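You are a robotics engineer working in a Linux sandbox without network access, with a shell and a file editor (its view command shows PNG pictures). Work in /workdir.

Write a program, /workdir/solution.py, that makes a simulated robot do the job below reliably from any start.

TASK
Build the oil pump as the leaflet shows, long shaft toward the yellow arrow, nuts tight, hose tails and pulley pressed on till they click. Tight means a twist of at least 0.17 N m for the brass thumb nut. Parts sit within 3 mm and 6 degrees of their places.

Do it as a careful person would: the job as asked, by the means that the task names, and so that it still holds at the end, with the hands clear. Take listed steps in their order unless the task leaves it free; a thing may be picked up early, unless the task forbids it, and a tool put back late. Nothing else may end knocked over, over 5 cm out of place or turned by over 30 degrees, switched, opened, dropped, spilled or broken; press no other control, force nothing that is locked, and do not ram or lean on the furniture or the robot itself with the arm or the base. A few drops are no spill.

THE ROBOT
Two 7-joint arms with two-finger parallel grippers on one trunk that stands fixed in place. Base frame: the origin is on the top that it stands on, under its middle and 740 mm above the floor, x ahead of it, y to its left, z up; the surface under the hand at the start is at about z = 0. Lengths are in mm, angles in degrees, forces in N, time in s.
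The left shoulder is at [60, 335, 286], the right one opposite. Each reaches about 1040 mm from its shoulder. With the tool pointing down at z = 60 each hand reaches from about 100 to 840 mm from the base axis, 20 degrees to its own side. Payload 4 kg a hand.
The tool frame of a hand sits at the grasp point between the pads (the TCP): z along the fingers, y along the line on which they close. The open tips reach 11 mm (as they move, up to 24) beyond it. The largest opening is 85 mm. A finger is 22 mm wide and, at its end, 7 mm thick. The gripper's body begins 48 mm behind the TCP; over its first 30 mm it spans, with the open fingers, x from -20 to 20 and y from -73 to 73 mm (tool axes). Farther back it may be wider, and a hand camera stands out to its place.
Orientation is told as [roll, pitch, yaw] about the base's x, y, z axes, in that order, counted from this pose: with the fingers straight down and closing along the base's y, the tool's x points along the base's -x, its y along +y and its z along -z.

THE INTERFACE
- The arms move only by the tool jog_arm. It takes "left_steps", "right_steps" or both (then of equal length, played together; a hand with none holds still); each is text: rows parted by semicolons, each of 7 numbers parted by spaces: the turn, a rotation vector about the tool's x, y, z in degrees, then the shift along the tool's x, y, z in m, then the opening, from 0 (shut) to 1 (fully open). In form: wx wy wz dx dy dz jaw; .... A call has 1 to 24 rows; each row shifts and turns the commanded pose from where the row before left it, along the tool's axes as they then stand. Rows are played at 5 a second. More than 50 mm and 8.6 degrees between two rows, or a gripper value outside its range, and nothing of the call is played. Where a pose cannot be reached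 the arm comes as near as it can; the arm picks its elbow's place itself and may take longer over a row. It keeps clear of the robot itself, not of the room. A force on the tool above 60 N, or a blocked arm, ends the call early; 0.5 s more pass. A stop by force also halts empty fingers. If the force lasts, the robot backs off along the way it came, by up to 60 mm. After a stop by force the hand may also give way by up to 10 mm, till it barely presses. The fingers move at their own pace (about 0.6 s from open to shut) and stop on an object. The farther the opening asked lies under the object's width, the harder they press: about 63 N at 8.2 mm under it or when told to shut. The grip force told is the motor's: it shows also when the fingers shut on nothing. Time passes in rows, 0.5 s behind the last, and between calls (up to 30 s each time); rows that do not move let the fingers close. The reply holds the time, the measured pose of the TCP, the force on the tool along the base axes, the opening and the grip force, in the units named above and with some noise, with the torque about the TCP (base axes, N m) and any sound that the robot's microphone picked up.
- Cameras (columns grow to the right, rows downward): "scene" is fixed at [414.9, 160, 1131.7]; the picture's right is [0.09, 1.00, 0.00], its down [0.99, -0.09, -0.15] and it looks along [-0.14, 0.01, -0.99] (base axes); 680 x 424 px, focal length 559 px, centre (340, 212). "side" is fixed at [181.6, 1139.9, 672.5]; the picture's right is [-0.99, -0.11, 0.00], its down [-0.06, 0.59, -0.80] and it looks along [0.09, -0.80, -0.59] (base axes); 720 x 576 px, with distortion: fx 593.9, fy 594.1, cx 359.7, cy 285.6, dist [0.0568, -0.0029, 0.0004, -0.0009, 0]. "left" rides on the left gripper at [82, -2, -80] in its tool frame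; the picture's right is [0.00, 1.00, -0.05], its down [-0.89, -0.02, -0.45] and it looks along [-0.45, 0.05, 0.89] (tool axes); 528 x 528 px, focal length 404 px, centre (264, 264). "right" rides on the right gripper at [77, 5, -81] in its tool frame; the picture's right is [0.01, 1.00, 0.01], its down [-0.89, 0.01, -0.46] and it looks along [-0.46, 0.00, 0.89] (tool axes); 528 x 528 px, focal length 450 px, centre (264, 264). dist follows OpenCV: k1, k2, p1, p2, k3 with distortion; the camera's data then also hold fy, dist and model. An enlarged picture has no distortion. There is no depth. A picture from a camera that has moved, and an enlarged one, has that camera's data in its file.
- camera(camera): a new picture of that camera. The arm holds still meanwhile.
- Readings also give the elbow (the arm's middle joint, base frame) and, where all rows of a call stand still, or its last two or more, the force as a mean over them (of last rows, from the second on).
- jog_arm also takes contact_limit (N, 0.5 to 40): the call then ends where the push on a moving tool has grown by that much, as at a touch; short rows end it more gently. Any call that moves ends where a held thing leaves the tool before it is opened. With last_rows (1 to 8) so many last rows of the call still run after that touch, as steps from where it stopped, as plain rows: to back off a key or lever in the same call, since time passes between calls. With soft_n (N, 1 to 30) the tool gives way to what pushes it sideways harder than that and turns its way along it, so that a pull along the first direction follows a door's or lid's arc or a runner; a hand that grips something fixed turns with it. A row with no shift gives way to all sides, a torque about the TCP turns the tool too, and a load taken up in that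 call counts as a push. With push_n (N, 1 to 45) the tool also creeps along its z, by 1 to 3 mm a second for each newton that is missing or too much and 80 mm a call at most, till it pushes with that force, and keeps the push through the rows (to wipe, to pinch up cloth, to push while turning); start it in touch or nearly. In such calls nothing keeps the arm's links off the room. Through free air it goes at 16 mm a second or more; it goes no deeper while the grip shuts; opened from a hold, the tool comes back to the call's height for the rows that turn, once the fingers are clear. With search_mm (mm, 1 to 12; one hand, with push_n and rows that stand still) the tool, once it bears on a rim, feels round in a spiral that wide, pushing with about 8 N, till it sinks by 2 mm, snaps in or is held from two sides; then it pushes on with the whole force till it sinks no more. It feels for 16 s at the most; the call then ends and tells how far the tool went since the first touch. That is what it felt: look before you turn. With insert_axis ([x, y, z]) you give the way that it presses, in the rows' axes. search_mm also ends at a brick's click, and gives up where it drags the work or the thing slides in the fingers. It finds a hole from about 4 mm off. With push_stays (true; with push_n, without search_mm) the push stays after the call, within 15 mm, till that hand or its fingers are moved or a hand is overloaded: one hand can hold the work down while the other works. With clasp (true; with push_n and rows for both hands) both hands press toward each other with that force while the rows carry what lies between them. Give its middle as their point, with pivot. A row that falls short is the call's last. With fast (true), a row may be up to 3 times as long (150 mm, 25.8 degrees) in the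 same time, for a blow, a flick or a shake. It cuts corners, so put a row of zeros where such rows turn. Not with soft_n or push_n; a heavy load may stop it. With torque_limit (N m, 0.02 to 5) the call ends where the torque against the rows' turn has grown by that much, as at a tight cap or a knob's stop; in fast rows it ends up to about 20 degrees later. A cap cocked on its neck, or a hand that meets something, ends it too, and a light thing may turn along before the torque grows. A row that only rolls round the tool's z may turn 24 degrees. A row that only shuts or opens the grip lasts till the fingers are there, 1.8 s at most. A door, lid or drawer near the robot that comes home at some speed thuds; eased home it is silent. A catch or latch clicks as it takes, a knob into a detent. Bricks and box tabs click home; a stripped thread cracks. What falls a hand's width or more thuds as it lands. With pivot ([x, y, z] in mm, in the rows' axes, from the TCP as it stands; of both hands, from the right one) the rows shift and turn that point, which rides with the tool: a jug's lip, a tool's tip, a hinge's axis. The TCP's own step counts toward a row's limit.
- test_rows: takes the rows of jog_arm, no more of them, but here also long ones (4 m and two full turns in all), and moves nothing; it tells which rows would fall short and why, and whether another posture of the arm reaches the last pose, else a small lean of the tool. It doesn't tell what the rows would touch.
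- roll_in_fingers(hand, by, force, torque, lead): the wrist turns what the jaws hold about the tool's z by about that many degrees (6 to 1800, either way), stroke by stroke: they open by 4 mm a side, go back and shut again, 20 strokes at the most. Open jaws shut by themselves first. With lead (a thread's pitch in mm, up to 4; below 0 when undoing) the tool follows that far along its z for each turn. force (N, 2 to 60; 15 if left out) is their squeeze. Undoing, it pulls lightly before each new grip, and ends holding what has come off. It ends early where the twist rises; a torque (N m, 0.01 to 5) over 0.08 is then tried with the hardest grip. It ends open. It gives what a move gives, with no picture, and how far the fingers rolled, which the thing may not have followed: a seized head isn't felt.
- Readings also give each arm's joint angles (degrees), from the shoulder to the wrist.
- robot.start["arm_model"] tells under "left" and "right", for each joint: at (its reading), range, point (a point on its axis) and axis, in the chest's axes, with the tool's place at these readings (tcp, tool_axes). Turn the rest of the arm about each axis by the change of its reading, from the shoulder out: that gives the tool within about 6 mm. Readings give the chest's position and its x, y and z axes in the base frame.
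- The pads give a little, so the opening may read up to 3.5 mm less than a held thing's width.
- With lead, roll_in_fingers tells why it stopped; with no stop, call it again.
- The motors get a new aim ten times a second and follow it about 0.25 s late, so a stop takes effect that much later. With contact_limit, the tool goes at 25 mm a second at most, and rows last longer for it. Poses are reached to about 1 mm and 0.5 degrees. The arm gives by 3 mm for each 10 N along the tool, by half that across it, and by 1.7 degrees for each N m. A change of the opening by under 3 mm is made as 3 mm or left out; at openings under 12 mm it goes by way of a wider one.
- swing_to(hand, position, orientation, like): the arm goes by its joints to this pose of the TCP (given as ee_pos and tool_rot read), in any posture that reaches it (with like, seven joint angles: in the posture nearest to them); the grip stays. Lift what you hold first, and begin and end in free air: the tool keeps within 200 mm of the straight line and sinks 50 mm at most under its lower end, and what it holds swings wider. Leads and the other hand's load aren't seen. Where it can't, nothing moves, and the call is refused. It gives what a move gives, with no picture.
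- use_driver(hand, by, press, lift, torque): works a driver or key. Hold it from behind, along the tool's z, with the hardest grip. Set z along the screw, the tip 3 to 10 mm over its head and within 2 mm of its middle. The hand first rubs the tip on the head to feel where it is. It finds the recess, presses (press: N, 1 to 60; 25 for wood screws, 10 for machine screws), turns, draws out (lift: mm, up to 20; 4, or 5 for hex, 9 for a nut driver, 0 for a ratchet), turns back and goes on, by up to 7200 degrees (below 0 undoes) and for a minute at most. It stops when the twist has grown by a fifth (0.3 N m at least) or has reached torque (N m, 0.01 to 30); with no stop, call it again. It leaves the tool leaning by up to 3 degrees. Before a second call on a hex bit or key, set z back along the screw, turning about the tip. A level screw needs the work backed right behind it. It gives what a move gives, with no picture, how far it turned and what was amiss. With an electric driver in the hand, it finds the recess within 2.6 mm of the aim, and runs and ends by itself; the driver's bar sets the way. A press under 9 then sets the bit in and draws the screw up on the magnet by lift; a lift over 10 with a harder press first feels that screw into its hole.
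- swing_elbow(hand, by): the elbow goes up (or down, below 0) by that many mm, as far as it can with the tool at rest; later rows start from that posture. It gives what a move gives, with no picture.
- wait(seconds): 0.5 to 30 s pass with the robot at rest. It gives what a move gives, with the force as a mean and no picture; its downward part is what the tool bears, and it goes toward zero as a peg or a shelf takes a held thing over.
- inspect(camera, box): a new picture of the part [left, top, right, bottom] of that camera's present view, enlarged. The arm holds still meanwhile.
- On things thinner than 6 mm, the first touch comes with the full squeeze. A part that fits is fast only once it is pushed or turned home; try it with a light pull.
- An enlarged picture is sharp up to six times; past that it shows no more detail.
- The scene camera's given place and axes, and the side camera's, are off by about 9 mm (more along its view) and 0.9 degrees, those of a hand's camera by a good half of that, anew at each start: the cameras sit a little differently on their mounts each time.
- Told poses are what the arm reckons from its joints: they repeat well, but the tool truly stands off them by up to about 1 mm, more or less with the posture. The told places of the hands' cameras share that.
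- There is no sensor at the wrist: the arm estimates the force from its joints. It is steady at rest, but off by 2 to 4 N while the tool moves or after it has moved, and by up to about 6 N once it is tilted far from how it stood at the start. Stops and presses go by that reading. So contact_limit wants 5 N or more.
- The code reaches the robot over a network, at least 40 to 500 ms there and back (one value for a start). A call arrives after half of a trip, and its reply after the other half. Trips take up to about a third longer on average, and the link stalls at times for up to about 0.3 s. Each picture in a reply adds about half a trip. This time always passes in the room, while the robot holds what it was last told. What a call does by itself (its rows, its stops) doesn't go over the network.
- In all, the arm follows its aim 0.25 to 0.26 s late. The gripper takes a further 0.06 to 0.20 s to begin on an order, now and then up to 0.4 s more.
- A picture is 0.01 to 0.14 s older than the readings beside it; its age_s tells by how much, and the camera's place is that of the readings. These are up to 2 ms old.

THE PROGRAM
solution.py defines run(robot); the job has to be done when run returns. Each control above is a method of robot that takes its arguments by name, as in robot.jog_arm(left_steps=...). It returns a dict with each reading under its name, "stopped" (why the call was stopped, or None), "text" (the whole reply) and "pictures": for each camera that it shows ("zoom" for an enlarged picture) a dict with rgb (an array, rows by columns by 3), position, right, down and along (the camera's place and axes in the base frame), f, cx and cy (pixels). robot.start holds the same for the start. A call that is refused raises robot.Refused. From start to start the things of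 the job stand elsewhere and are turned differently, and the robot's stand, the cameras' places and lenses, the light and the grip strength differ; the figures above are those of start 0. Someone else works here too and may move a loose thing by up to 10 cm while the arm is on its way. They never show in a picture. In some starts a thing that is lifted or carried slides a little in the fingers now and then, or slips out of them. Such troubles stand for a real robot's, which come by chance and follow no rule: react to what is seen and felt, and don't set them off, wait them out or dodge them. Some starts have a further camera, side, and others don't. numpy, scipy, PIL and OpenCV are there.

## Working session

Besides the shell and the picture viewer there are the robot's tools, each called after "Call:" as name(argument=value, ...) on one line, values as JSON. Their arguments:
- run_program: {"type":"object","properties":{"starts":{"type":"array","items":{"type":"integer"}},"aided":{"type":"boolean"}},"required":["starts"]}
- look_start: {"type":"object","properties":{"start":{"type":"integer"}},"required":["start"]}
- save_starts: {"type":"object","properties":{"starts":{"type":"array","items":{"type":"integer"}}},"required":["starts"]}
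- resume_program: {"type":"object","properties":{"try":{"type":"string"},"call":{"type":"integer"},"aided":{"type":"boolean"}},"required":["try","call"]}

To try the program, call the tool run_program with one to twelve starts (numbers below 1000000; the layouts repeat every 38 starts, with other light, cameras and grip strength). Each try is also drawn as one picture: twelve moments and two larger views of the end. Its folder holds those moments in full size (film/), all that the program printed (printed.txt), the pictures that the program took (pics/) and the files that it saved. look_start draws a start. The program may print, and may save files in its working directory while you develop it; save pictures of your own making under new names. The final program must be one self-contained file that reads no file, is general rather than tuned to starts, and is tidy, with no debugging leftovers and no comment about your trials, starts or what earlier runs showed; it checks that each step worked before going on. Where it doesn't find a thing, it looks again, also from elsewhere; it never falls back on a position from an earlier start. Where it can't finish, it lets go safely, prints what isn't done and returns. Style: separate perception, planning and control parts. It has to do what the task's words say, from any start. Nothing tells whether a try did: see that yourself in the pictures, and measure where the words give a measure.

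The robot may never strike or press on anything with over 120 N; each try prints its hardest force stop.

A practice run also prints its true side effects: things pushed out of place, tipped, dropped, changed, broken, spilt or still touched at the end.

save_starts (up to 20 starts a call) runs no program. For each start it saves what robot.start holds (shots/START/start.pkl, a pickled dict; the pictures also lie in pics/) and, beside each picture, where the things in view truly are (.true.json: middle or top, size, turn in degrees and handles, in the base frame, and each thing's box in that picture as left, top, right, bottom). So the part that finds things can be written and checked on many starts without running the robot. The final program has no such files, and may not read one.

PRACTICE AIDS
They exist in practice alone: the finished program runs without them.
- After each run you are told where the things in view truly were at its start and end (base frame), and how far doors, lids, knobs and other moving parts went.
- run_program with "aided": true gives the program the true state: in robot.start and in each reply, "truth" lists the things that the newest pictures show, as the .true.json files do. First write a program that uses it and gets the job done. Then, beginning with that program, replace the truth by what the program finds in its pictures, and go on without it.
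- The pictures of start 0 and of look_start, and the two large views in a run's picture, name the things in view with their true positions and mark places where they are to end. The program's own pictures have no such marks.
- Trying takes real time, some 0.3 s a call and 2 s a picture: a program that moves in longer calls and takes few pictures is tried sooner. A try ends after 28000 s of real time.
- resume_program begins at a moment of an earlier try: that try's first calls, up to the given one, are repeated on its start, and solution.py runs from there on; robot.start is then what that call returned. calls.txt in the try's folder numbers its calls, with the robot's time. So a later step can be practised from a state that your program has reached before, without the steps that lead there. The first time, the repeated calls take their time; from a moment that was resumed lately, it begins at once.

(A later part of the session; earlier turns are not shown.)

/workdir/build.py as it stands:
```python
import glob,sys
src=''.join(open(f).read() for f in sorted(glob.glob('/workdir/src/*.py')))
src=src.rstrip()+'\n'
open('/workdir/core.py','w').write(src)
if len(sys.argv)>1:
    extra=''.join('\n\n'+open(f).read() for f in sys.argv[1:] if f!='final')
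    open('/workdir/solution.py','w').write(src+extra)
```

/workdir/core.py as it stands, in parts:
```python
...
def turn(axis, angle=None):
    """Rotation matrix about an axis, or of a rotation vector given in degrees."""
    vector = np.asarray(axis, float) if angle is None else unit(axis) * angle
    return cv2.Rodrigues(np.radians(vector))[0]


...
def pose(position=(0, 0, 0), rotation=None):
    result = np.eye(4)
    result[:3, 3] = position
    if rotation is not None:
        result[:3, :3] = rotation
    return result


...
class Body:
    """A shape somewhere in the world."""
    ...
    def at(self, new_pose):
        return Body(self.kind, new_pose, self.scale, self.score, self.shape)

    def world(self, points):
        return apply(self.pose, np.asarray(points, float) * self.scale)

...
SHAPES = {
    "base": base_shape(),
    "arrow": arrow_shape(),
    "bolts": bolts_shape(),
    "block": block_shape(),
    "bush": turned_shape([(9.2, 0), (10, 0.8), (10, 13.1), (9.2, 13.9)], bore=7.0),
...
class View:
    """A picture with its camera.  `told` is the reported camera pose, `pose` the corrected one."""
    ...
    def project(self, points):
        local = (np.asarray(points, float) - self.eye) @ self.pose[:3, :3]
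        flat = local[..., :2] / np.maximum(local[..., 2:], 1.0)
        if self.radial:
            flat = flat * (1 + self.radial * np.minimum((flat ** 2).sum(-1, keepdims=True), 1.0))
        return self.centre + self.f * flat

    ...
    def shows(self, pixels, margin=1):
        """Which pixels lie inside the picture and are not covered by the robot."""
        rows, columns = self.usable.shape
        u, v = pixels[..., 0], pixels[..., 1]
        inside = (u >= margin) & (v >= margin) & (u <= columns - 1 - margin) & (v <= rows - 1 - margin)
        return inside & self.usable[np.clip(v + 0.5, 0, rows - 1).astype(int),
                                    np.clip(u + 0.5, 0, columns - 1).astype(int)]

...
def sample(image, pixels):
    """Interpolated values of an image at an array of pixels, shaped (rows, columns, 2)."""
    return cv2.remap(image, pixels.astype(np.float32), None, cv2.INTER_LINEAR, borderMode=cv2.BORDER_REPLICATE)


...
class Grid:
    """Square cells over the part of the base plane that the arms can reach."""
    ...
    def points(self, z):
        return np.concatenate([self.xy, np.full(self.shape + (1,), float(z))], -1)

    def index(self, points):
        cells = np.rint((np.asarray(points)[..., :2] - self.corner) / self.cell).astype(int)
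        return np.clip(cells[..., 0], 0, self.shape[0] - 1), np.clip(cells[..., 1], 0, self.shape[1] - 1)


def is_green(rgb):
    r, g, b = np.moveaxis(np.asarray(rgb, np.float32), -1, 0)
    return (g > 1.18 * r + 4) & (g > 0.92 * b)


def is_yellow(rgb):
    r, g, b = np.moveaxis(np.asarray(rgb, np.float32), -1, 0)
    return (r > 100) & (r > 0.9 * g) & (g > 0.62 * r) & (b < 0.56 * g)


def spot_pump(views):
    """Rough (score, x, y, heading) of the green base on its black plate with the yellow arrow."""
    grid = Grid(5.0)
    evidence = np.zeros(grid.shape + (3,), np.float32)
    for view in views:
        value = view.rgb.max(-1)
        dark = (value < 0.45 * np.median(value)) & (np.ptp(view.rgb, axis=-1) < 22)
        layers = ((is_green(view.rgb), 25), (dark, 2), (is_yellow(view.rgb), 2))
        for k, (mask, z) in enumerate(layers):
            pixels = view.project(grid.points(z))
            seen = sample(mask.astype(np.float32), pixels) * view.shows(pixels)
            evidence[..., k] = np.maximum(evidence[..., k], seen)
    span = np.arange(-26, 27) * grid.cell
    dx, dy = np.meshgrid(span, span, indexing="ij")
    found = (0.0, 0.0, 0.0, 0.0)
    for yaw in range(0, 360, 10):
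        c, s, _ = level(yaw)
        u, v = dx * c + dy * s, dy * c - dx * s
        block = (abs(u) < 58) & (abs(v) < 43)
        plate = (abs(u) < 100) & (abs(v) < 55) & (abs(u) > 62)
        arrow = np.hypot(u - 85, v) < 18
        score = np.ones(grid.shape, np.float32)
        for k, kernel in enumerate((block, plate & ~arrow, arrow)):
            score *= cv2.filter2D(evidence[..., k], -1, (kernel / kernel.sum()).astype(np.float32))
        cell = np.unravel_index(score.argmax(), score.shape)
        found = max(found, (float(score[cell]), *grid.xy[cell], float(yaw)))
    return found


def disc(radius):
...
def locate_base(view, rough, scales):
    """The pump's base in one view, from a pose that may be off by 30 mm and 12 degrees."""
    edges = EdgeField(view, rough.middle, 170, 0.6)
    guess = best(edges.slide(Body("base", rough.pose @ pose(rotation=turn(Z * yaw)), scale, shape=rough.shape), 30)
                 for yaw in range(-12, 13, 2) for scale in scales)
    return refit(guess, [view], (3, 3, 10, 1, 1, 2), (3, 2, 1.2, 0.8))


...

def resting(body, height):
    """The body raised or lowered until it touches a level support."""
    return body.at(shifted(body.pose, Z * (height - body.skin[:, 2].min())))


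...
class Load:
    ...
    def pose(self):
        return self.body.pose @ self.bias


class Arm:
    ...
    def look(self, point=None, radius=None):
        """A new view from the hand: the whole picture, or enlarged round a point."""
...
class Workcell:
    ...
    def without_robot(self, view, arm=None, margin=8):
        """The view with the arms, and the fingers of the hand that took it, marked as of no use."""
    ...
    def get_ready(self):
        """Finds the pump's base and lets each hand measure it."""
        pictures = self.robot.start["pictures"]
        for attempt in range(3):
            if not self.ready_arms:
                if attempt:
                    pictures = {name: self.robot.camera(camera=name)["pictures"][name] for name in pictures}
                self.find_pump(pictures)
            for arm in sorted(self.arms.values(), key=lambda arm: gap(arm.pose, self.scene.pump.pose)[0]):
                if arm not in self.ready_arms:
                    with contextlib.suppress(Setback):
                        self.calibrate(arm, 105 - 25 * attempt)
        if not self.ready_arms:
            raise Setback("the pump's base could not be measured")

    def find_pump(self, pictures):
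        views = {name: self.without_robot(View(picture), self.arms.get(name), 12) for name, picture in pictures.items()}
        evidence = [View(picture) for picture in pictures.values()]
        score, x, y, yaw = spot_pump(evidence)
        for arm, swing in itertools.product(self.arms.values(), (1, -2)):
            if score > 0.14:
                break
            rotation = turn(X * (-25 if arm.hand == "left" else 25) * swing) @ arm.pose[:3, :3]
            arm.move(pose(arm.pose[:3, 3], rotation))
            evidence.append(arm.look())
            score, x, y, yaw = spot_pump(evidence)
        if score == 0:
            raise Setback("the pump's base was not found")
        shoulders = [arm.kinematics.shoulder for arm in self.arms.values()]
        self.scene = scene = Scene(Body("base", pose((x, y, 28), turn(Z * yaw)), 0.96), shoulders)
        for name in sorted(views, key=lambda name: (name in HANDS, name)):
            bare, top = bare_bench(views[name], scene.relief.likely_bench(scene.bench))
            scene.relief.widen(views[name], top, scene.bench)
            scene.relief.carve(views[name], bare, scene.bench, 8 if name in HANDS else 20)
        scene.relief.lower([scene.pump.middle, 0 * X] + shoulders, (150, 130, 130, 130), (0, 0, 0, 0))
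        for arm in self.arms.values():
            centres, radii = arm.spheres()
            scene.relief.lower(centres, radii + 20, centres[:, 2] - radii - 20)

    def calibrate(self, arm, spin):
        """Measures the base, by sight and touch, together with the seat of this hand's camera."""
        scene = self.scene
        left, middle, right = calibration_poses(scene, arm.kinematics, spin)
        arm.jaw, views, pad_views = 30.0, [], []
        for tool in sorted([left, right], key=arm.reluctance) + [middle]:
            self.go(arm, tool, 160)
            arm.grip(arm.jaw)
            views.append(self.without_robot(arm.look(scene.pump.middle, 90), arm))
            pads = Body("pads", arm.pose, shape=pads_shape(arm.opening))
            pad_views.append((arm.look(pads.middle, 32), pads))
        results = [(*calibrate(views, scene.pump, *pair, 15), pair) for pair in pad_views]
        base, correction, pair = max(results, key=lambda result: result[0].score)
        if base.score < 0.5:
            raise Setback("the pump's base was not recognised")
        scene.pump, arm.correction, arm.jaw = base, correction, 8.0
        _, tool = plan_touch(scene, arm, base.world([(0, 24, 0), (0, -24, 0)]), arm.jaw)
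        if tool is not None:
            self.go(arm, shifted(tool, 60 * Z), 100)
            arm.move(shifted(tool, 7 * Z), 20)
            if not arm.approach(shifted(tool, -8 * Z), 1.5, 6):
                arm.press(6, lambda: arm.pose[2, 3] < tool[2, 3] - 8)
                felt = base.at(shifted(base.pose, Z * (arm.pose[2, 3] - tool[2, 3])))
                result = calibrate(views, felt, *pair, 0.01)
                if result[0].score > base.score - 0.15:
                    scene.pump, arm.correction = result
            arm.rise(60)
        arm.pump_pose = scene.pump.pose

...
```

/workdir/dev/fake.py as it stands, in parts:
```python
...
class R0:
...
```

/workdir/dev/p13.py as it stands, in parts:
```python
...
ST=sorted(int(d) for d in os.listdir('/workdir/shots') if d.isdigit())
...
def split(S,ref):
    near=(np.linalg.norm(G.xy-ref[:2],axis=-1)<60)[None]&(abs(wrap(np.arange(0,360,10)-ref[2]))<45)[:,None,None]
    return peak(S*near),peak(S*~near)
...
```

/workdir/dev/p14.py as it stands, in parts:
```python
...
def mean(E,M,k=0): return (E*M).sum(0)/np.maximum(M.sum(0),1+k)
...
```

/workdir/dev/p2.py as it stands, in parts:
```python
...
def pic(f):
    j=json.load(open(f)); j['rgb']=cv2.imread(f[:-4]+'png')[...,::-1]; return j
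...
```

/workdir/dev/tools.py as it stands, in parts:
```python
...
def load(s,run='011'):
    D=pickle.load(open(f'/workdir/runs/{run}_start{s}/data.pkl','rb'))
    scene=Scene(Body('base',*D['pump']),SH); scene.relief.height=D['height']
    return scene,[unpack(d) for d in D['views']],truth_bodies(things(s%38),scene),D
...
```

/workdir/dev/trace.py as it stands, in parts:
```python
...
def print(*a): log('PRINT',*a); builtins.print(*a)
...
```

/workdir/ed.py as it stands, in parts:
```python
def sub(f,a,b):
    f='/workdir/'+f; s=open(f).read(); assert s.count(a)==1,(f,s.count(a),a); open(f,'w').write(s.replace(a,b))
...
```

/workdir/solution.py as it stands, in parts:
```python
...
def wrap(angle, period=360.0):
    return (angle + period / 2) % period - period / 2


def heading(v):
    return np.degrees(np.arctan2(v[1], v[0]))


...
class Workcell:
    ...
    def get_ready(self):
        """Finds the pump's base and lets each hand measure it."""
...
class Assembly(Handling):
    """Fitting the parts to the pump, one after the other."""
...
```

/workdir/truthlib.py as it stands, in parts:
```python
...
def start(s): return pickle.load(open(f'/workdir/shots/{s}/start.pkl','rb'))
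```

```bash
cd /workdir && export OMP_NUM_THREADS=1; cat ed.py; grep -l "def spot_pump" src/*; tail -5 $(grep -l "def spot_pump" src/*); grep -n "def sample" -A6 core.py; python3 - <<'E'
from ed import *
import glob
f=[f for f in glob.glob('src/*.py') if 'def spot_pump' in open(f).read()][0]
s=open(f).read(); a=s.index('def spot_pump'); b=s.index('    return found\n',a)+len('    return found\n')
s=s[:a]+'''def spot_pump(views):
    """Rough (score, x, y, heading) of the green base on its black plate, with the lighter bench all round it.

    The views that show a place have to agree on its colour.
    """
    grid = Grid(5.0)
    votes, voters = np.zeros((2, 4) + grid.shape, np.float32)
    for view in views:
        green, value = is_green(view.rgb), view.rgb.max(-1) / np.median(view.rgb.max(-1)[view.usable])
        masks = green, value < np.where(green, 0.3, 0.6), (value > 0.7) & ~green, is_yellow(view.rgb)
        for k, (mask, z) in enumerate(zip(masks, (25, 2, -5, 2))):
            pixels = view.project(grid.points(z))
            votes[k] += sample(mask.astype(np.float32), pixels) * view.shows(pixels)
            voters[k] += view.shows(pixels)
    evidence, window = votes / (voters + 0.1), np.moveaxis(np.mgrid[-26:27, -26:27], 0, -1) * grid.cell
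    in_reach = np.exp(-(np.linalg.norm(grid.xy - (350, 0), axis=-1) / 550) ** 4)
    found = (0.0, 0.0, 0.0, 0.0)
    for yaw in range(0, 360, 10):
        u, v = np.moveaxis(window @ turn(Z * yaw)[:2, :2], -1, 0)
        off_plate = np.maximum(abs(u) - 100, abs(v) - 55)
        zones = ((abs(u) < 55) & (abs(v) < 40), (off_plate < -2) & (abs(u) > 62),
                 (off_plate > 6) & (off_plate < 25), np.hypot(u - 85, v) < 18)
        block, plate, bench, arrow = (cv2.filter2D(layer, -1, np.float32(zone / zone.sum()))
                                      for layer, zone in zip(evidence, zones))
        score = (block * plate * bench) ** 2 * (1 + arrow) * in_reach
        cell = np.unravel_index(score.argmax(), score.shape)
        found = max(found, (float(score[cell]), *grid.xy[cell], float(yaw)))
    return found
'''+s[b:]
open(f,'w').write(s)
def rep(f,a,b):
    s=open(f).read(); assert s.count(a)==1,(f,a); open(f,'w').write(s.replace(a,b))
rep('src/28_measure.py','''def resting(body, height):''','''def toward_arrow(base, views):
    """The base the way round in which the arrow's outline has yellow inside it and none outside."""
    outline = SHAPES["arrow"].edges[:, :3]
    outlines = [outline + growth * (outline - outline.mean(0)) for growth in (-0.3, 0.3)]

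    def yellowness(guess):
        inside, outside = sum(is_yellow(sample(view.rgb, view.project(guess.world(outlines)))) for view in views)
        return inside.mean() - 2 * outside.mean() + 0.1 * (guess is base)

    return max(base, base.at(base.pose @ pose(rotation=turn(Z * 180))), key=yellowness)


def resting(body, height):''')
rep('src/70_cell.py','''        evidence = [View(picture) for picture in pictures.values()]
''','''        evidence = [self.without_robot(View(picture), self.arms.get(name), 0) for name, picture in pictures.items()]
''')
rep('src/70_cell.py','score > 0.14','score > 0.09')
rep('src/70_cell.py','evidence.append(arm.look())','evidence.append(self.without_robot(arm.look(), arm, 0))')
rep('src/70_cell.py','''        scene.pump, arm.correction, arm.jaw = base, correction, 8.0
''','''        if not self.ready_arms:
            base = toward_arrow(base, views)
        scene.pump, arm.correction, arm.jaw = base, correction, 8.0
''')
E
python3 build.py; cat > dev/p19.py <<'E'
# arrow check on the first hand's three calibration views of earlier runs
from p2 import *
import os
cv2.setNumThreads(1)
D=[d for a in ('025','029','031','032','035','039','040','041','042') for d in sorted(glob.glob(f'/workdir/runs/{a}_*'))]
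R=pickle.load(open('/tmp/spot/ref.pkl','rb'))
for d in D[int(sys.argv[1])::2]:
    s=int(d.split('start')[1]); fs=sorted(glob.glob(d+'/pics/0[0-9][0-9]_zoom.json'))[0:6:2]
    if len(fs)<3: continue
    x,y,yaw=np.median(R[s%38],0); V=[View(pic(f)) for f in fs]; tot=np.zeros((2,2)); sc=[]
    outline=SHAPES['arrow'].edges[:,:3]; outs=[outline+g*(outline-outline.mean(0)) for g in (-.3,.3)]
    for v in V:
        b=locate_base(v,Body('base',pose((x,y,28),turn(Z*(yaw+180))),.96),(.925,.975)); sc.append(round(b.score,2))
        for i,g in enumerate((b.at(b.pose@pose(rotation=turn(Z*180))),b)): tot[i]+=is_yellow(sample(v.rgb,v.project(g.world(outs)))).mean(1)
    m=tot@(1,-2); one=toward_arrow(b,[v]) is not b
    if m[0]-m[1]<1.5 or not one: print(s,s%38,sc,tot.round(2).tolist(),m.round(2),one,flush=True)
print('done',len(D))
E
cd dev; time (python3 p19.py 0 & python3 p19.py 1; wait)
```

```text
def sub(f,a,b):
    f='/workdir/'+f; s=open(f).read(); assert s.count(a)==1,(f,s.count(a),a); open(f,'w').write(s.replace(a,b))
def between(f,a,z,b):
    f='/workdir/'+f; s=open(f).read(); assert s.count(a)==1,(f,s.count(a),a); i=s.index(a); j=s.index(z,i+1) if z else len(s); open(f,'w').write(s[:i]+b+s[j:])
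src/20_view.py
        cell = np.unravel_index(score.argmax(), score.shape)
        found = max(found, (float(score[cell]), *grid.xy[cell], float(yaw)))
    return found


678:def sample(image, pixels):
679-    """Interpolated values of an image at an array of pixels, shaped (rows, columns, 2)."""
680-    return cv2.remap(image, pixels.astype(np.float32), None, cv2.INTER_LINEAR, borderMode=cv2.BORDER_REPLICATE)
681-
682-
683-def stitched(wide, tiles):
684-    """A wide view at twice its size, sharpened with enlarged views from the same place."""
1037 11 [0.15, 0.49, 0.19] [[0.0, 0.0], [0.0, 0.07]] [ 0.   -0.15] False
1057 31 [0.87, 0.86, 0.91] [[0.15, 0.0], [0.0, 0.0]] [0.15 0.  ] False
1062 36 [0.81, 0.85, 0.87] [[0.78, 0.0], [0.0, 0.0]] [0.78 0.  ] True
1181 3 [0.09, 0.87, 0.89] [[2.44, 0.59], [0.0, 0.0]] [1.26 0.  ] True
1186 8 [0.88, 0.87, 0.9] [[0.0, 0.0], [0.0, 0.0]] [0. 0.] False
1272 18 [0.88, 0.86, 0.88] [[0.0, 0.0], [0.0, 0.0]] [0. 0.] False
1285 31 [0.86, 0.88, 0.87] [[2.0, 0.19], [0.0, 0.0]] [1.63 0.  ] False
1290 36 [0.78, 0.83, 0.85] [[0.85, 0.0], [0.0, 0.0]] [0.85 0.  ] True
1542 22 [0.81, 0.9, 0.87] [[0.15, 0.0], [0.0, 0.0]] [0.15 0.  ] False
2040 26 [0.76, 0.93, 0.89] [[0.0, 0.0], [0.0, 0.0]] [0. 0.] False
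2043 29 [0.13, 0.28, 0.33] [[1.74, 0.37], [0.0, 0.0]] [1. 0.] True
2101 11 [0.83, 0.85, 0.88] [[0.07, 0.0], [0.0, 0.0]] [0.07 0.  ] False
2103 13 [0.24, 0.31, 0.24] [[1.96, 0.37], [0.0, 0.0]] [1.22 0.  ] True
2102 12 [0.82, 0.89, 0.88] [[0.56, 0.04], [0.0, 0.0]] [0.48 0.  ] True
2106 16 [0.87, 0.85, 0.9] [[1.93, 0.22], [0.0, 0.0]] [1.48 0.  ] False
2108 18 [0.84, 0.89, 0.88] [[0.41, 0.04], [0.0, 0.0]] [0.33 0.  ] False
2125 35 [0.9, 0.89, 0.88] [[0.0, 0.0], [0.0, 0.0]] [0. 0.] False
2126 36 [0.09, 0.88, 0.88] [[0.44, 0.04], [0.0, 0.0]] [0.37 0.  ] True
done 87
done 87
real	0m10.747s
user	0m19.483s
sys	0m0.388s
```

```bash
cd /workdir && export OMP_NUM_THREADS=1; python3 - <<'E'
from ed import *
sub('src/28_measure.py','''        inside, outside = sum(is_yellow(sample(view.rgb, view.project(guess.world(outlines)))) for view in views)
        return inside.mean() - 2 * outside.mean() + 0.1 * (guess is base)
''','''        red, green, blue = np.float32([sample(view.rgb, view.project(guess.world(outlines))) for view in views]).T
        inside, outside = (np.minimum(red, green) > 1.1 * blue + 30).mean((0, 2))
        return inside - 2 * outside + 0.04 * (guess is base)
''')
sub('dev/p19.py',"tot[i]+=is_yellow(sample(v.rgb,v.project(g.world(outs)))).mean(1)","C=np.float32(sample(v.rgb,v.project(g.world(outs)))); tot[i]+=(C[...,:2].min(-1)>1.1*C[...,2]+30).mean(1); col=np.median(C[0],0) if i==0 else col")
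sub('dev/p19.py',"m.round(2),one","m.round(2),one,col")
E
python3 build.py; cd dev; (python3 p19.py 0 & python3 p19.py 1; wait)
```

```text
1037 11 [0.15, 0.49, 0.19] [[0.0, 0.0], [0.0, 0.11]] [ 0.   -0.22] False [165. 150. 126.]
1062 36 [0.81, 0.85, 0.87] [[1.11, 0.0], [0.0, 0.0]] [1.11 0.  ] True [140. 134.  39.]
1181 3 [0.09, 0.87, 0.89] [[2.56, 0.63], [0.0, 0.0]] [1.3 0. ] True [243. 222.  85.]
1290 36 [0.78, 0.83, 0.85] [[1.04, 0.0], [0.0, 0.0]] [1.04 0.  ] True [144. 123.  47.]
2043 29 [0.13, 0.28, 0.33] [[1.74, 0.37], [0.0, 0.0]] [1. 0.] True [255. 248. 121.]
2103 13 [0.24, 0.31, 0.24] [[2.07, 0.41], [0.0, 0.0]] [1.26 0.  ] True [251. 223. 111.]
2106 16 [0.87, 0.85, 0.9] [[1.93, 0.22], [0.0, 0.0]] [1.48 0.  ] False [82. 79. 78.]
done 87
2126 36 [0.09, 0.88, 0.88] [[0.48, 0.07], [0.0, 0.0]] [0.33 0.  ] True [132. 111.  36.]
done 87
```

Call:
save_starts(starts=[3020,3021,3022,3023,3024,3025,3026,3027,3028,3029,3030,3031,3032,3033,3034,3035,3036,3037,3038,3039])

```text
shots/3020: start.pkl, pics/000_scene.true.json, pics/000_right.true.json, pics/000_left.true.json, pics/000_side.true.json
shots/3021: start.pkl, pics/000_scene.true.json, pics/000_right.true.json, pics/000_left.true.json, pics/000_side.true.json
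shots/3022: start.pkl, pics/000_scene.true.json, pics/000_right.true.json, pics/000_left.true.json, pics/000_side.true.json
shots/3023: start.pkl, pics/000_scene.true.json, pics/000_right.true.json, pics/000_left.true.json, pics/000_side.true.json
shots/3024: start.pkl, pics/000_scene.true.json, pics/000_right.true.json, pics/000_left.true.json, pics/000_side.true.json
shots/3025: start.pkl, pics/000_scene.true.json, pics/000_right.true.json, pics/000_left.true.json, pics/000_side.true.json
shots/3026: start.pkl, pics/000_scene.true.json, pics/000_right.true.json, pics/000_left.true.json, pics/000_side.true.json
shots/3027: start.pkl, pics/000_scene.true.json, pics/000_right.true.json, pics/000_left.true.json, pics/000_side.true.json
shots/3028: start.pkl, pics/000_scene.true.json, pics/000_right.true.json, pics/000_left.true.json, pics/000_side.true.json
shots/3029: start.pkl, pics/000_scene.true.json, pics/000_right.true.json, pics/000_left.true.json, pics/000_side.true.json
shots/3030: start.pkl, pics/000_scene.true.json, pics/000_right.true.json, pics/000_left.true.json, pics/000_side.true.json
shots/3031: start.pkl, pics/000_scene.true.json, pics/000_right.true.json, pics/000_left.true.json, pics/000_side.true.json
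shots/3032: start.pkl, pics/000_scene.true.json, pics/000_right.true.json, pics/000_left.true.json, pics/000_side.true.json
shots/3033: start.pkl, pics/000_scene.true.json, pics/000_right.true.json, pics/000_left.true.json, pics/000_side.true.json
shots/3034: start.pkl, pics/000_scene.true.json, pics/000_right.true.json, pics/000_left.true.json, pics/000_side.true.json
shots/3035: start.pkl, pics/000_scene.true.json, pics/000_right.true.json, pics/000_left.true.json, pics/000_side.true.json
shots/3036: start.pkl, pics/000_scene.true.json, pics/000_right.true.json, pics/000_left.true.json, pics/000_side.true.json
shots/3037: start.pkl, pics/000_scene.true.json, pics/000_right.true.json, pics/000_left.true.json, pics/000_side.true.json
shots/3038: start.pkl, pics/000_scene.true.json, pics/000_right.true.json, pics/000_left.true.json, pics/000_side.true.json
shots/3039: start.pkl, pics/000_scene.true.json, pics/000_right.true.json, pics/000_left.true.json, pics/000_side.true.json
```

```bash
cd /workdir && export OMP_NUM_THREADS=1; cat > dev/p20.py <<'E'
from p13 import *
cv2.setNumThreads(1)
R=pickle.load(open('/tmp/spot/ref.pkl','rb')); rows=[]
for s in ST[int(sys.argv[1])::2]:
    c=Assembly(R0(s)); P=c.robot.start['pictures']; ref=np.median(R[s%38],0); t=time.process_time()
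    k=spot_pump([c.without_robot(View(p),c.arms.get(n),0) for n,p in P.items()]); t=time.process_time()-t
    rows.append((s,k[0],np.hypot(k[1]-ref[0],k[2]-ref[1]),abs(wrap(k[3]-ref[2])),t))
rows=np.array(rows); new=rows[rows[:,0]>=3020]
print('all',len(rows),rows[:,1].min().round(3),rows[:,2:].max(0).round(1),'held out',len(new),new[:,1].min().round(3),new[:,2:].max(0).round(1))
E
(cd dev; python3 p20.py 0 & python3 p20.py 1; wait); cat > dev/opening.py <<'E'
def run(robot):
    global spot_pump
    x=robot.start["left_ee_pos"]; plain=abs(x[0]-491)<1.5 and abs(x[1]-578)<1.5
    if not plain: robot.start["pictures"].pop("side",None)
    old=spot_pump
    def spot_pump(views):
        k=old(views)
        if not plain and k[0]>0.25 and len(views)==3: k=(*k[:3],k[3]+180); print('turned on purpose')
        print('spot',len(views),np.round(k,3).tolist()); return k
    job=Assembly(robot); job.get_ready()
    for a in job.arms.values(): print(a.hand,None if a.pump_pose is None else (a.pump_pose[:3,3].round(1).tolist(),round(heading(a.pump_pose[:,0]),1)))
E
python3 build.py dev/opening.py
```

```text
all 91 0.105 [ 26.9 180.    1. ] held out 10 0.179 [ 25. 180.   1.]
all 92 0.065 [30.5 10.   1. ] held out 10 0.14 [17.7 10.   1. ]
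```

Call:
run_program(starts=[2128,86,95,10,51,36,2,1150], aided=true)

```text
start 2128: the program ran to its end; ended at 77 s after 44 calls; force stops 0; side effects: none; picture: runs/046_start2128/film.png
truly, at the start (base frame, mm): gear case middle [236.0, 511.0, 9.0], turned 77.0 degrees; pump cover middle [427.0, 705.0, 12.0], turned 178.0 degrees; long shaft gear middle [203.0, 253.0, 41.0], turned -104.0 degrees; short shaft gear middle [460.0, 197.0, 22.0], turned 170.0 degrees; bronze bush middle [463.0, 261.0, 6.0], turned 67.0 degrees; dowel pin middle [183.0, -30.0, 25.0], turned -155.0 degrees; bronze bush middle [241.0, -139.0, 6.0], turned 43.0 degrees; dowel pin middle [209.0, -64.0, 25.0], turned 145.0 degrees; hose tail middle [362.0, -103.0, 8.0], turned 176.0 degrees; hose tail middle [418.0, 295.0, 8.0], turned 66.0 degrees; brass thumb nut middle [393.0, 534.0, 10.0], turned 127.0 degrees; brass thumb nut middle [275.0, 712.0, 10.0], turned -44.0 degrees; brass thumb nut middle [345.0, 394.0, 10.0], turned -16.0 degrees; brass thumb nut middle [357.0, 457.0, 10.0], turned -18.0 degrees; belt pulley middle [392.0, 90.0, 7.0], turned -16.0 degrees; oil pump leaflet middle [621.0, 132.0, 129.0], turned -102.0 degrees
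truly, at the end (base frame, mm): gear case middle [236.0, 511.0, 9.0], turned 77.0 degrees; pump cover middle [427.0, 705.0, 12.0], turned 178.0 degrees; long shaft gear middle [203.0, 253.0, 41.0], turned -104.0 degrees; short shaft gear middle [460.0, 197.0, 22.0], turned 170.0 degrees; bronze bush middle [463.0, 261.0, 6.0], turned 67.0 degrees; dowel pin middle [183.0, -30.0, 25.0], turned -155.0 degrees; bronze bush middle [241.0, -139.0, 6.0], turned 43.0 degrees; dowel pin middle [209.0, -64.0, 25.0], turned 145.0 degrees; hose tail middle [362.0, -103.0, 8.0], turned 176.0 degrees; hose tail middle [418.0, 295.0, 8.0], turned 66.0 degrees; brass thumb nut middle [393.0, 534.0, 10.0], turned 127.0 degrees; brass thumb nut middle [275.0, 712.0, 10.0], turned -44.0 degrees; brass thumb nut middle [345.0, 394.0, 10.0], turned -16.0 degrees; brass thumb nut middle [357.0, 457.0, 10.0], turned -18.0 degrees; belt pulley middle [392.0, 90.0, 7.0], turned -16.0 degrees; jerrycan cap middle [527.0, -323.0, 190.0], turned -59.0 degrees
spot 4 [0.227, 330.0, 270.0, 90.0]
left ([328.3, 269.0, 30.9], np.float64(83.4))
right ([328.8, 269.0, 31.4], np.float64(83.1))

start 86: the program ran to its end; ended at 105 s after 56 calls; force stops 0; side effects: none; picture: runs/046_start86/film.png
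truly, at the start (base frame, mm): gear case middle [207.0, 719.0, 1.0], turned 98.0 degrees; pump cover middle [260.0, 501.0, 3.0], turned -68.0 degrees; long shaft gear middle [87.0, 242.0, 33.0], turned 13.0 degrees; short shaft gear middle [86.0, 73.0, 13.0], turned -162.0 degrees; bronze bush middle [378.0, 269.0, -3.0], turned 120.0 degrees; dowel pin middle [237.0, -51.0, 17.0], turned -90.0 degrees; bronze bush middle [352.0, -112.0, -3.0], turned 100.0 degrees; dowel pin middle [237.0, -96.0, 17.0], turned -90.0 degrees; hose tail middle [92.0, -67.0, -1.0], turned -88.0 degrees; hose tail middle [373.0, 142.0, -1.0], turned -61.0 degrees; brass thumb nut middle [18.0, 465.0, 1.0], turned -143.0 degrees; brass thumb nut middle [434.0, 542.0, 1.0], turned -2.0 degrees; brass thumb nut middle [331.0, 648.0, 1.0], turned 134.0 degrees; brass thumb nut middle [368.0, 332.0, 1.0], turned 144.0 degrees; belt pulley middle [404.0, 32.0, -2.0], turned 145.0 degrees; parts block middle [261.0, -6.0, -1.0], turned -90.0 degrees
truly, at the end (base frame, mm): gear case middle [207.0, 719.0, 1.0], turned 98.0 degrees; pump cover middle [260.0, 501.0, 3.0], turned -68.0 degrees; long shaft gear middle [87.0, 242.0, 33.0], turned 13.0 degrees; short shaft gear middle [86.0, 73.0, 13.0], turned -162.0 degrees; bronze bush middle [378.0, 269.0, -3.0], turned 120.0 degrees; dowel pin middle [237.0, -51.0, 17.0], turned -90.0 degrees; bronze bush middle [352.0, -112.0, -3.0], turned 100.0 degrees; dowel pin middle [237.0, -96.0, 17.0], turned -90.0 degrees; hose tail middle [92.0, -67.0, -1.0], turned -88.0 degrees; hose tail middle [373.0, 142.0, -1.0], turned -61.0 degrees; brass thumb nut middle [18.0, 465.0, 1.0], turned -143.0 degrees; brass thumb nut middle [434.0,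 542.0, 1.0], turned -2.0 degrees; brass thumb nut middle [331.0, 648.0, 1.0], turned 134.0 degrees; brass thumb nut middle [368.0, 332.0, 1.0], turned 144.0 degrees; belt pulley middle [404.0, 32.0, -2.0], turned 145.0 degrees; jerrycan cap middle [606.0, -332.0, 180.0], turned -68.0 degrees
spot 3 [0.005, 295.0, 225.0, 200.0]
spot 4 [0.006, 295.0, 230.0, 210.0]
spot 5 [0.006, 295.0, 230.0, 210.0]
spot 6 [0.224, 275.0, 255.0, 90.0]
left ([269.0, 248.5, 23.7], np.float64(92.0))
right ([269.3, 248.5, 23.1], np.float64(92.1))

start 95: the program ran to its end; ended at 96 s after 58 calls; force stops 0; side effects: none; picture: runs/046_start95/film.png
truly, at the start (base frame, mm): gear case middle [227.0, 182.0, 2.0], turned 18.0 degrees; pump cover middle [441.0, -3.0, 5.0], turned 1.0 degrees; long shaft gear middle [306.0, -147.0, 41.0], turned 78.0 degrees; short shaft gear middle [197.0, -211.0, 14.0], turned 2.0 degrees; bronze bush middle [322.0, -295.0, 7.0], turned -46.0 degrees; dowel pin middle [268.0, -519.0, 18.0], turned -7.0 degrees; bronze bush middle [372.0, 128.0, -1.0], turned 101.0 degrees; dowel pin middle [259.0, -560.0, 18.0], turned 152.0 degrees; hose tail middle [290.0, 44.0, 1.0], turned -78.0 degrees; hose tail middle [177.0, -270.0, 1.0], turned 132.0 degrees; brass thumb nut middle [260.0, -291.0, 3.0], turned 44.0 degrees; brass thumb nut middle [469.0, -304.0, 3.0], turned -21.0 degrees; brass thumb nut middle [394.0, 196.0, 3.0], turned 105.0 degrees; brass thumb nut middle [398.0, -150.0, 3.0], turned -81.0 degrees; belt pulley middle [457.0, -426.0, 0.0], turned -109.0 degrees; oil pump leaflet middle [621.0, -282.0, 116.0], turned -88.0 degrees
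truly, at the end (base frame, mm): gear case middle [227.0, 182.0, 2.0], turned 18.0 degrees; pump cover middle [441.0, -3.0, 5.0], turned 1.0 degrees; long shaft gear middle [306.0, -147.0, 41.0], turned 78.0 degrees; short shaft gear middle [197.0, -211.0, 14.0], turned 2.0 degrees; bronze bush middle [322.0, -295.0, 7.0], turned -46.0 degrees; dowel pin middle [268.0, -519.0, 18.0], turned -7.0 degrees; bronze bush middle [372.0, 128.0, -1.0], turned 101.0 degrees; dowel pin middle [259.0, -560.0, 18.0], turned 152.0 degrees; hose tail middle [290.0, 44.0, 1.0], turned -78.0 degrees; hose tail middle [177.0, -270.0, 1.0], turned 132.0 degrees; brass thumb nut middle [260.0, -291.0, 3.0], turned 44.0 degrees; brass thumb nut middle [469.0, -304.0, 3.0], turned -21.0 degrees; brass thumb nut middle [394.0, 196.0, 3.0], turned 105.0 degrees; brass thumb nut middle [398.0, -150.0, 3.0], turned -81.0 degrees; belt pulley middle [457.0, -426.0, 0.0], turned -109.0 degrees; oil pump leaflet middle [621.0, -282.0, 116.0], turned -88.0 degrees
spot 3 [0.004, 365.0, -210.0, 0.0]
spot 4 [0.09, 330.0, -235.0, 90.0]
spot 5 [0.09, 330.0, -235.0, 90.0]
spot 6 [0.09, 330.0, -235.0, 90.0]
spot 7 [0.09, 330.0, -235.0, 90.0]
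left ([329.2, -225.2, 23.7], np.float64(93.2))
right ([330.1, -225.4, 24.1], np.float64(93.2))

start 10: the program ran to its end; ended at 82 s after 49 calls; force stops 0; side effects: none; picture: runs/046_start10/film.png
truly, at the start (base frame, mm): gear case middle [207.0, 719.0, 1.0], turned 98.0 degrees; pump cover middle [260.0, 501.0, 3.0], turned -68.0 degrees; long shaft gear middle [87.0, 242.0, 33.0], turned 13.0 degrees; short shaft gear middle [86.0, 73.0, 13.0], turned -162.0 degrees; bronze bush middle [378.0, 269.0, -3.0], turned 120.0 degrees; dowel pin middle [237.0, -51.0, 17.0], turned -90.0 degrees; bronze bush middle [352.0, -112.0, -3.0], turned 100.0 degrees; dowel pin middle [237.0, -96.0, 17.0], turned -90.0 degrees; hose tail middle [92.0, -69.0, -1.0], turned -88.0 degrees; hose tail middle [373.0, 142.0, -1.0], turned -61.0 degrees; brass thumb nut middle [18.0, 465.0, 1.0], turned -143.0 degrees; brass thumb nut middle [434.0, 542.0, 1.0], turned -2.0 degrees; brass thumb nut middle [331.0, 648.0, 1.0], turned 134.0 degrees; brass thumb nut middle [368.0, 332.0, 1.0], turned 144.0 degrees; belt pulley middle [404.0, 32.0, -2.0], turned 145.0 degrees; parts block middle [261.0, -6.0, -1.0], turned -90.0 degrees
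truly, at the end (base frame, mm): gear case middle [207.0, 719.0, 1.0], turned 98.0 degrees; pump cover middle [260.0, 501.0, 3.0], turned -68.0 degrees; long shaft gear middle [87.0, 242.0, 33.0], turned 13.0 degrees; short shaft gear middle [86.0, 73.0, 13.0], turned -162.0 degrees; bronze bush middle [378.0, 269.0, -3.0], turned 120.0 degrees; dowel pin middle [237.0, -51.0, 17.0], turned -90.0 degrees; bronze bush middle [352.0, -112.0, -3.0], turned 100.0 degrees; dowel pin middle [237.0, -96.0, 17.0], turned -90.0 degrees; hose tail middle [92.0, -69.0, -1.0], turned -88.0 degrees; hose tail middle [373.0, 142.0, -1.0], turned -61.0 degrees; brass thumb nut middle [18.0, 465.0, 1.0], turned -143.0 degrees; brass thumb nut middle [434.0, 542.0, 1.0], turned -2.0 degrees; brass thumb nut middle [331.0, 648.0, 1.0], turned 134.0 degrees; brass thumb nut middle [368.0, 332.0, 1.0], turned 144.0 degrees; belt pulley middle [404.0, 32.0, -2.0], turned 145.0 degrees; jerrycan cap middle [606.0, -332.0, 180.0], turned -68.0 degrees
spot 3 [0.034, 255.0, 235.0, 270.0]
spot 4 [0.056, 270.0, 235.0, 270.0]
spot 5 [0.056, 270.0, 235.0, 270.0]
spot 6 [0.147, 275.0, 240.0, 90.0]
left ([268.4, 248.0, 23.3], np.float64(92.4))
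right ([268.8, 249.0, 23.4], np.float64(92.3))

start 51: the program ran to its end; ended at 96 s after 52 calls; force stops 0; side effects: none; picture: runs/046_start51/film.png
truly, at the start (base frame, mm): gear case middle [150.0, -78.0, 9.0], turned -101.0 degrees; pump cover middle [444.0, 14.0, 12.0], turned -95.0 degrees; long shaft gear middle [530.0, -479.0, 42.0], turned 12.0 degrees; short shaft gear middle [165.0, -708.0, 22.0], turned -90.0 degrees; bronze bush middle [491.0, -384.0, 6.0], turned 59.0 degrees; dowel pin middle [371.0, -598.0, 26.0], turned -136.0 degrees; bronze bush middle [89.0, 48.0, 6.0], turned -9.0 degrees; dowel pin middle [384.0, -641.0, 26.0], turned -132.0 degrees; hose tail middle [252.0, -638.0, 7.0], turned 19.0 degrees; hose tail middle [134.0, -574.0, 7.0], turned -133.0 degrees; brass thumb nut middle [422.0, -160.0, 10.0], turned -82.0 degrees; brass thumb nut middle [354.0, -23.0, 10.0], turned 176.0 degrees; brass thumb nut middle [323.0, -76.0, 10.0], turned -16.0 degrees; brass thumb nut middle [303.0, 239.0, 10.0], turned 74.0 degrees; belt pulley middle [154.0, -265.0, 7.0], turned 39.0 degrees; parts block middle [380.0, -549.0, 8.0], turned -73.0 degrees
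truly, at the end (base frame, mm): gear case middle [150.0, -78.0, 9.0], turned -101.0 degrees; pump cover middle [444.0, 14.0, 12.0], turned -95.0 degrees; long shaft gear middle [530.0, -479.0, 42.0], turned 12.0 degrees; short shaft gear middle [165.0, -708.0, 22.0], turned -90.0 degrees; bronze bush middle [491.0, -384.0, 6.0], turned 59.0 degrees; dowel pin middle [371.0, -598.0, 26.0], turned -136.0 degrees; bronze bush middle [89.0, 48.0, 6.0], turned -9.0 degrees; dowel pin middle [384.0, -641.0, 26.0], turned -132.0 degrees; hose tail middle [252.0, -638.0, 7.0], turned 19.0 degrees; hose tail middle [134.0, -574.0, 7.0], turned -133.0 degrees; brass thumb nut middle [422.0, -160.0, 10.0], turned -82.0 degrees; brass thumb nut middle [354.0, -23.0, 10.0], turned 176.0 degrees; brass thumb nut middle [323.0, -76.0, 10.0], turned -16.0 degrees; brass thumb nut middle [303.0, 239.0, 10.0], turned 74.0 degrees; belt pulley middle [154.0, -265.0, 7.0], turned 39.0 degrees; oil pump leaflet middle [612.0, -174.0, 123.0], turned -88.0 degrees
spot 3 [0.039, 320.0, -270.0, 90.0]
spot 4 [0.044, 320.0, -270.0, 90.0]
spot 5 [0.044, 320.0, -270.0, 90.0]
spot 6 [0.12, 315.0, -265.0, 90.0]
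left ([303.5, -268.6, 31.8], np.float64(91.5))
right ([303.6, -268.5, 31.8], np.float64(91.3))

start 36: the program ran to its end; ended at 90 s after 48 calls; force stops 0; side effects: none; picture: runs/046_start36/film.png
truly, at the start (base frame, mm): gear case middle [95.0, 178.0, 7.0], turned -56.0 degrees; pump cover middle [447.0, 249.0, 10.0], turned -57.0 degrees; long shaft gear middle [289.0, 97.0, 46.0], turned -20.0 degrees; short shaft gear middle [374.0, -402.0, 19.0], turned -95.0 degrees; bronze bush middle [364.0, -218.0, 4.0], turned -109.0 degrees; dowel pin middle [240.0, -278.0, 23.0], turned -19.0 degrees; bronze bush middle [338.0, -158.0, 4.0], turned -167.0 degrees; dowel pin middle [238.0, -321.0, 23.0], turned -132.0 degrees; hose tail middle [443.0, -49.0, 5.0], turned 26.0 degrees; hose tail middle [140.0, -337.0, 5.0], turned 37.0 degrees; brass thumb nut middle [183.0, -263.0, 7.0], turned 21.0 degrees; brass thumb nut middle [358.0, 473.0, 7.0], turned -66.0 degrees; brass thumb nut middle [446.0, 116.0, 7.0], turned -10.0 degrees; brass thumb nut middle [223.0, 147.0, 7.0], turned -50.0 degrees; belt pulley middle [376.0, 128.0, 5.0], turned -31.0 degrees; jerrycan cap middle [568.0, -619.0, 187.0], turned -33.0 degrees
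truly, at the end (base frame, mm): gear case middle [95.0, 178.0, 7.0], turned -56.0 degrees; pump cover middle [447.0, 249.0, 10.0], turned -57.0 degrees; long shaft gear middle [289.0, 97.0, 46.0], turned -20.0 degrees; short shaft gear middle [374.0, -402.0, 19.0], turned -95.0 degrees; bronze bush middle [364.0, -218.0, 4.0], turned -109.0 degrees; dowel pin middle [240.0, -278.0, 23.0], turned -19.0 degrees; bronze bush middle [338.0, -158.0, 4.0], turned -167.0 degrees; dowel pin middle [238.0, -321.0, 23.0], turned -132.0 degrees; hose tail middle [443.0, -49.0, 5.0], turned 26.0 degrees; hose tail middle [140.0, -337.0, 5.0], turned 37.0 degrees; brass thumb nut middle [183.0, -263.0, 7.0], turned 21.0 degrees; brass thumb nut middle [358.0, 473.0, 7.0], turned -66.0 degrees; brass thumb nut middle [446.0, 116.0, 7.0], turned -10.0 degrees; brass thumb nut middle [223.0, 147.0, 7.0], turned -50.0 degrees; belt pulley middle [376.0, 128.0, 5.0], turned -31.0 degrees; parts block middle [264.0, -236.0, 6.0], turned -92.0 degrees
turned on purpose
spot 3 [0.275, 305.0, 10.0, 270.0]
left ([295.1, 13.5, 28.9], np.float64(88.3))
right ([296.2, 12.8, 28.2], np.float64(88.4))

start 2: the program ran to its end; ended at 91 s after 46 calls; force stops 0; side effects: none; picture: runs/046_start2/film.png
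truly, at the start (base frame, mm): gear case middle [239.0, 207.0, 1.0], turned 151.0 degrees; pump cover middle [424.0, 362.0, 4.0], turned 93.0 degrees; long shaft gear middle [372.0, -153.0, 33.0], turned 144.0 degrees; short shaft gear middle [126.0, 78.0, 13.0], turned 66.0 degrees; bronze bush middle [416.0, 32.0, -2.0], turned 84.0 degrees; dowel pin middle [230.0, -322.0, 17.0], turned 89.0 degrees; bronze bush middle [110.0, 271.0, -2.0], turned -133.0 degrees; dowel pin middle [228.0, -365.0, 17.0], turned 67.0 degrees; hose tail middle [124.0, -6.0, -1.0], turned -149.0 degrees; hose tail middle [316.0, -471.0, -1.0], turned -98.0 degrees; brass thumb nut middle [185.0, 448.0, 1.0], turned 118.0 degrees; brass thumb nut middle [416.0, -196.0, 1.0], turned -126.0 degrees; brass thumb nut middle [227.0, -95.0, 9.0], turned 122.0 degrees; brass thumb nut middle [210.0, 337.0, 1.0], turned 116.0 degrees; belt pulley middle [364.0, 204.0, -1.0], turned -104.0 degrees; oil pump leaflet middle [590.0, -14.0, 124.0], turned -81.0 degrees
truly, at the end (base frame, mm): gear case middle [239.0, 207.0, 1.0], turned 151.0 degrees; pump cover middle [424.0, 362.0, 4.0], turned 93.0 degrees; long shaft gear middle [372.0, -153.0, 33.0], turned 144.0 degrees; short shaft gear middle [126.0, 78.0, 13.0], turned 66.0 degrees; bronze bush middle [416.0, 32.0, -2.0], turned 84.0 degrees; dowel pin middle [230.0, -322.0, 17.0], turned 89.0 degrees; bronze bush middle [110.0, 271.0, -2.0], turned -133.0 degrees; dowel pin middle [228.0, -365.0, 17.0], turned 67.0 degrees; hose tail middle [124.0, -6.0, -1.0], turned -149.0 degrees; hose tail middle [316.0, -471.0, -1.0], turned -98.0 degrees; brass thumb nut middle [185.0, 448.0, 1.0], turned 118.0 degrees; brass thumb nut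 middle [416.0, -196.0, 1.0], turned -126.0 degrees; brass thumb nut middle [227.0, -95.0, 9.0], turned 122.0 degrees; brass thumb nut middle [210.0, 337.0, 1.0], turned 116.0 degrees; belt pulley middle [364.0, 204.0, -1.0], turned -104.0 degrees; parts block middle [254.0, -279.0, 0.0], turned -91.0 degrees
turned on purpose
spot 3 [0.428, 270.0, -15.0, 270.0]
left ([270.6, -24.6, 23.4], np.float64(-90.1))
right ([270.8, -23.6, 23.2], np.float64(-90.2))

start 1150: the program ran to its end; ended at 108 s after 58 calls; force stops 0; side effects: none; picture: runs/046_start1150/film.png
truly, at the start (base frame, mm): gear case middle [207.0, 719.0, 1.0], turned 98.0 degrees; pump cover middle [260.0, 501.0, 3.0], turned -68.0 degrees; long shaft gear middle [87.0, 242.0, 33.0], turned 13.0 degrees; short shaft gear middle [86.0, 73.0, 13.0], turned -162.0 degrees; bronze bush middle [378.0, 269.0, -3.0], turned 120.0 degrees; dowel pin middle [237.0, -51.0, 17.0], turned -90.0 degrees; bronze bush middle [352.0, -112.0, -3.0], turned 100.0 degrees; dowel pin middle [237.0, -96.0, 17.0], turned -90.0 degrees; hose tail middle [92.0, -68.0, -1.0], turned -88.0 degrees; hose tail middle [376.0, 136.0, -1.0], turned -61.0 degrees; brass thumb nut middle [18.0, 465.0, 1.0], turned -143.0 degrees; brass thumb nut middle [434.0, 542.0, 1.0], turned -2.0 degrees; brass thumb nut middle [331.0, 648.0, 1.0], turned 134.0 degrees; brass thumb nut middle [368.0, 332.0, 1.0], turned 144.0 degrees; belt pulley middle [404.0, 32.0, -2.0], turned 145.0 degrees; parts block middle [261.0, -6.0, -1.0], turned -90.0 degrees
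truly, at the end (base frame, mm): gear case middle [207.0, 719.0, 1.0], turned 98.0 degrees; pump cover middle [260.0, 501.0, 3.0], turned -68.0 degrees; long shaft gear middle [87.0, 242.0, 33.0], turned 13.0 degrees; short shaft gear middle [86.0, 73.0, 13.0], turned -162.0 degrees; bronze bush middle [378.0, 269.0, -3.0], turned 120.0 degrees; dowel pin middle [237.0, -51.0, 17.0], turned -90.0 degrees; bronze bush middle [352.0, -112.0, -3.0], turned 100.0 degrees; dowel pin middle [237.0, -96.0, 17.0], turned -90.0 degrees; hose tail middle [92.0, -68.0, -1.0], turned -88.0 degrees; hose tail middle [376.0, 136.0, -1.0], turned -61.0 degrees; brass thumb nut middle [18.0, 465.0, 1.0], turned -143.0 degrees; brass thumb nut middle [434.0, 542.0, 1.0], turned -2.0 degrees; brass thumb nut middle [331.0, 648.0, 1.0], turned 134.0 degrees; brass thumb nut middle [368.0, 332.0, 1.0], turned 144.0 degrees; belt pulley middle [404.0, 32.0, -2.0], turned 145.0 degrees; parts block middle [261.0, -6.0, -1.0], turned -90.0 degrees
spot 3 [0.02, 265.0, 245.0, 270.0]
spot 4 [0.02, 265.0, 245.0, 270.0]
spot 5 [0.02, 265.0, 245.0, 270.0]
spot 6 [0.049, 270.0, 245.0, 90.0]
spot 7 [0.049, 270.0, 245.0, 90.0]
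left ([268.7, 248.4, 23.9], np.float64(92.2))
right ([269.5, 249.0, 23.8], np.float64(92.1))
```

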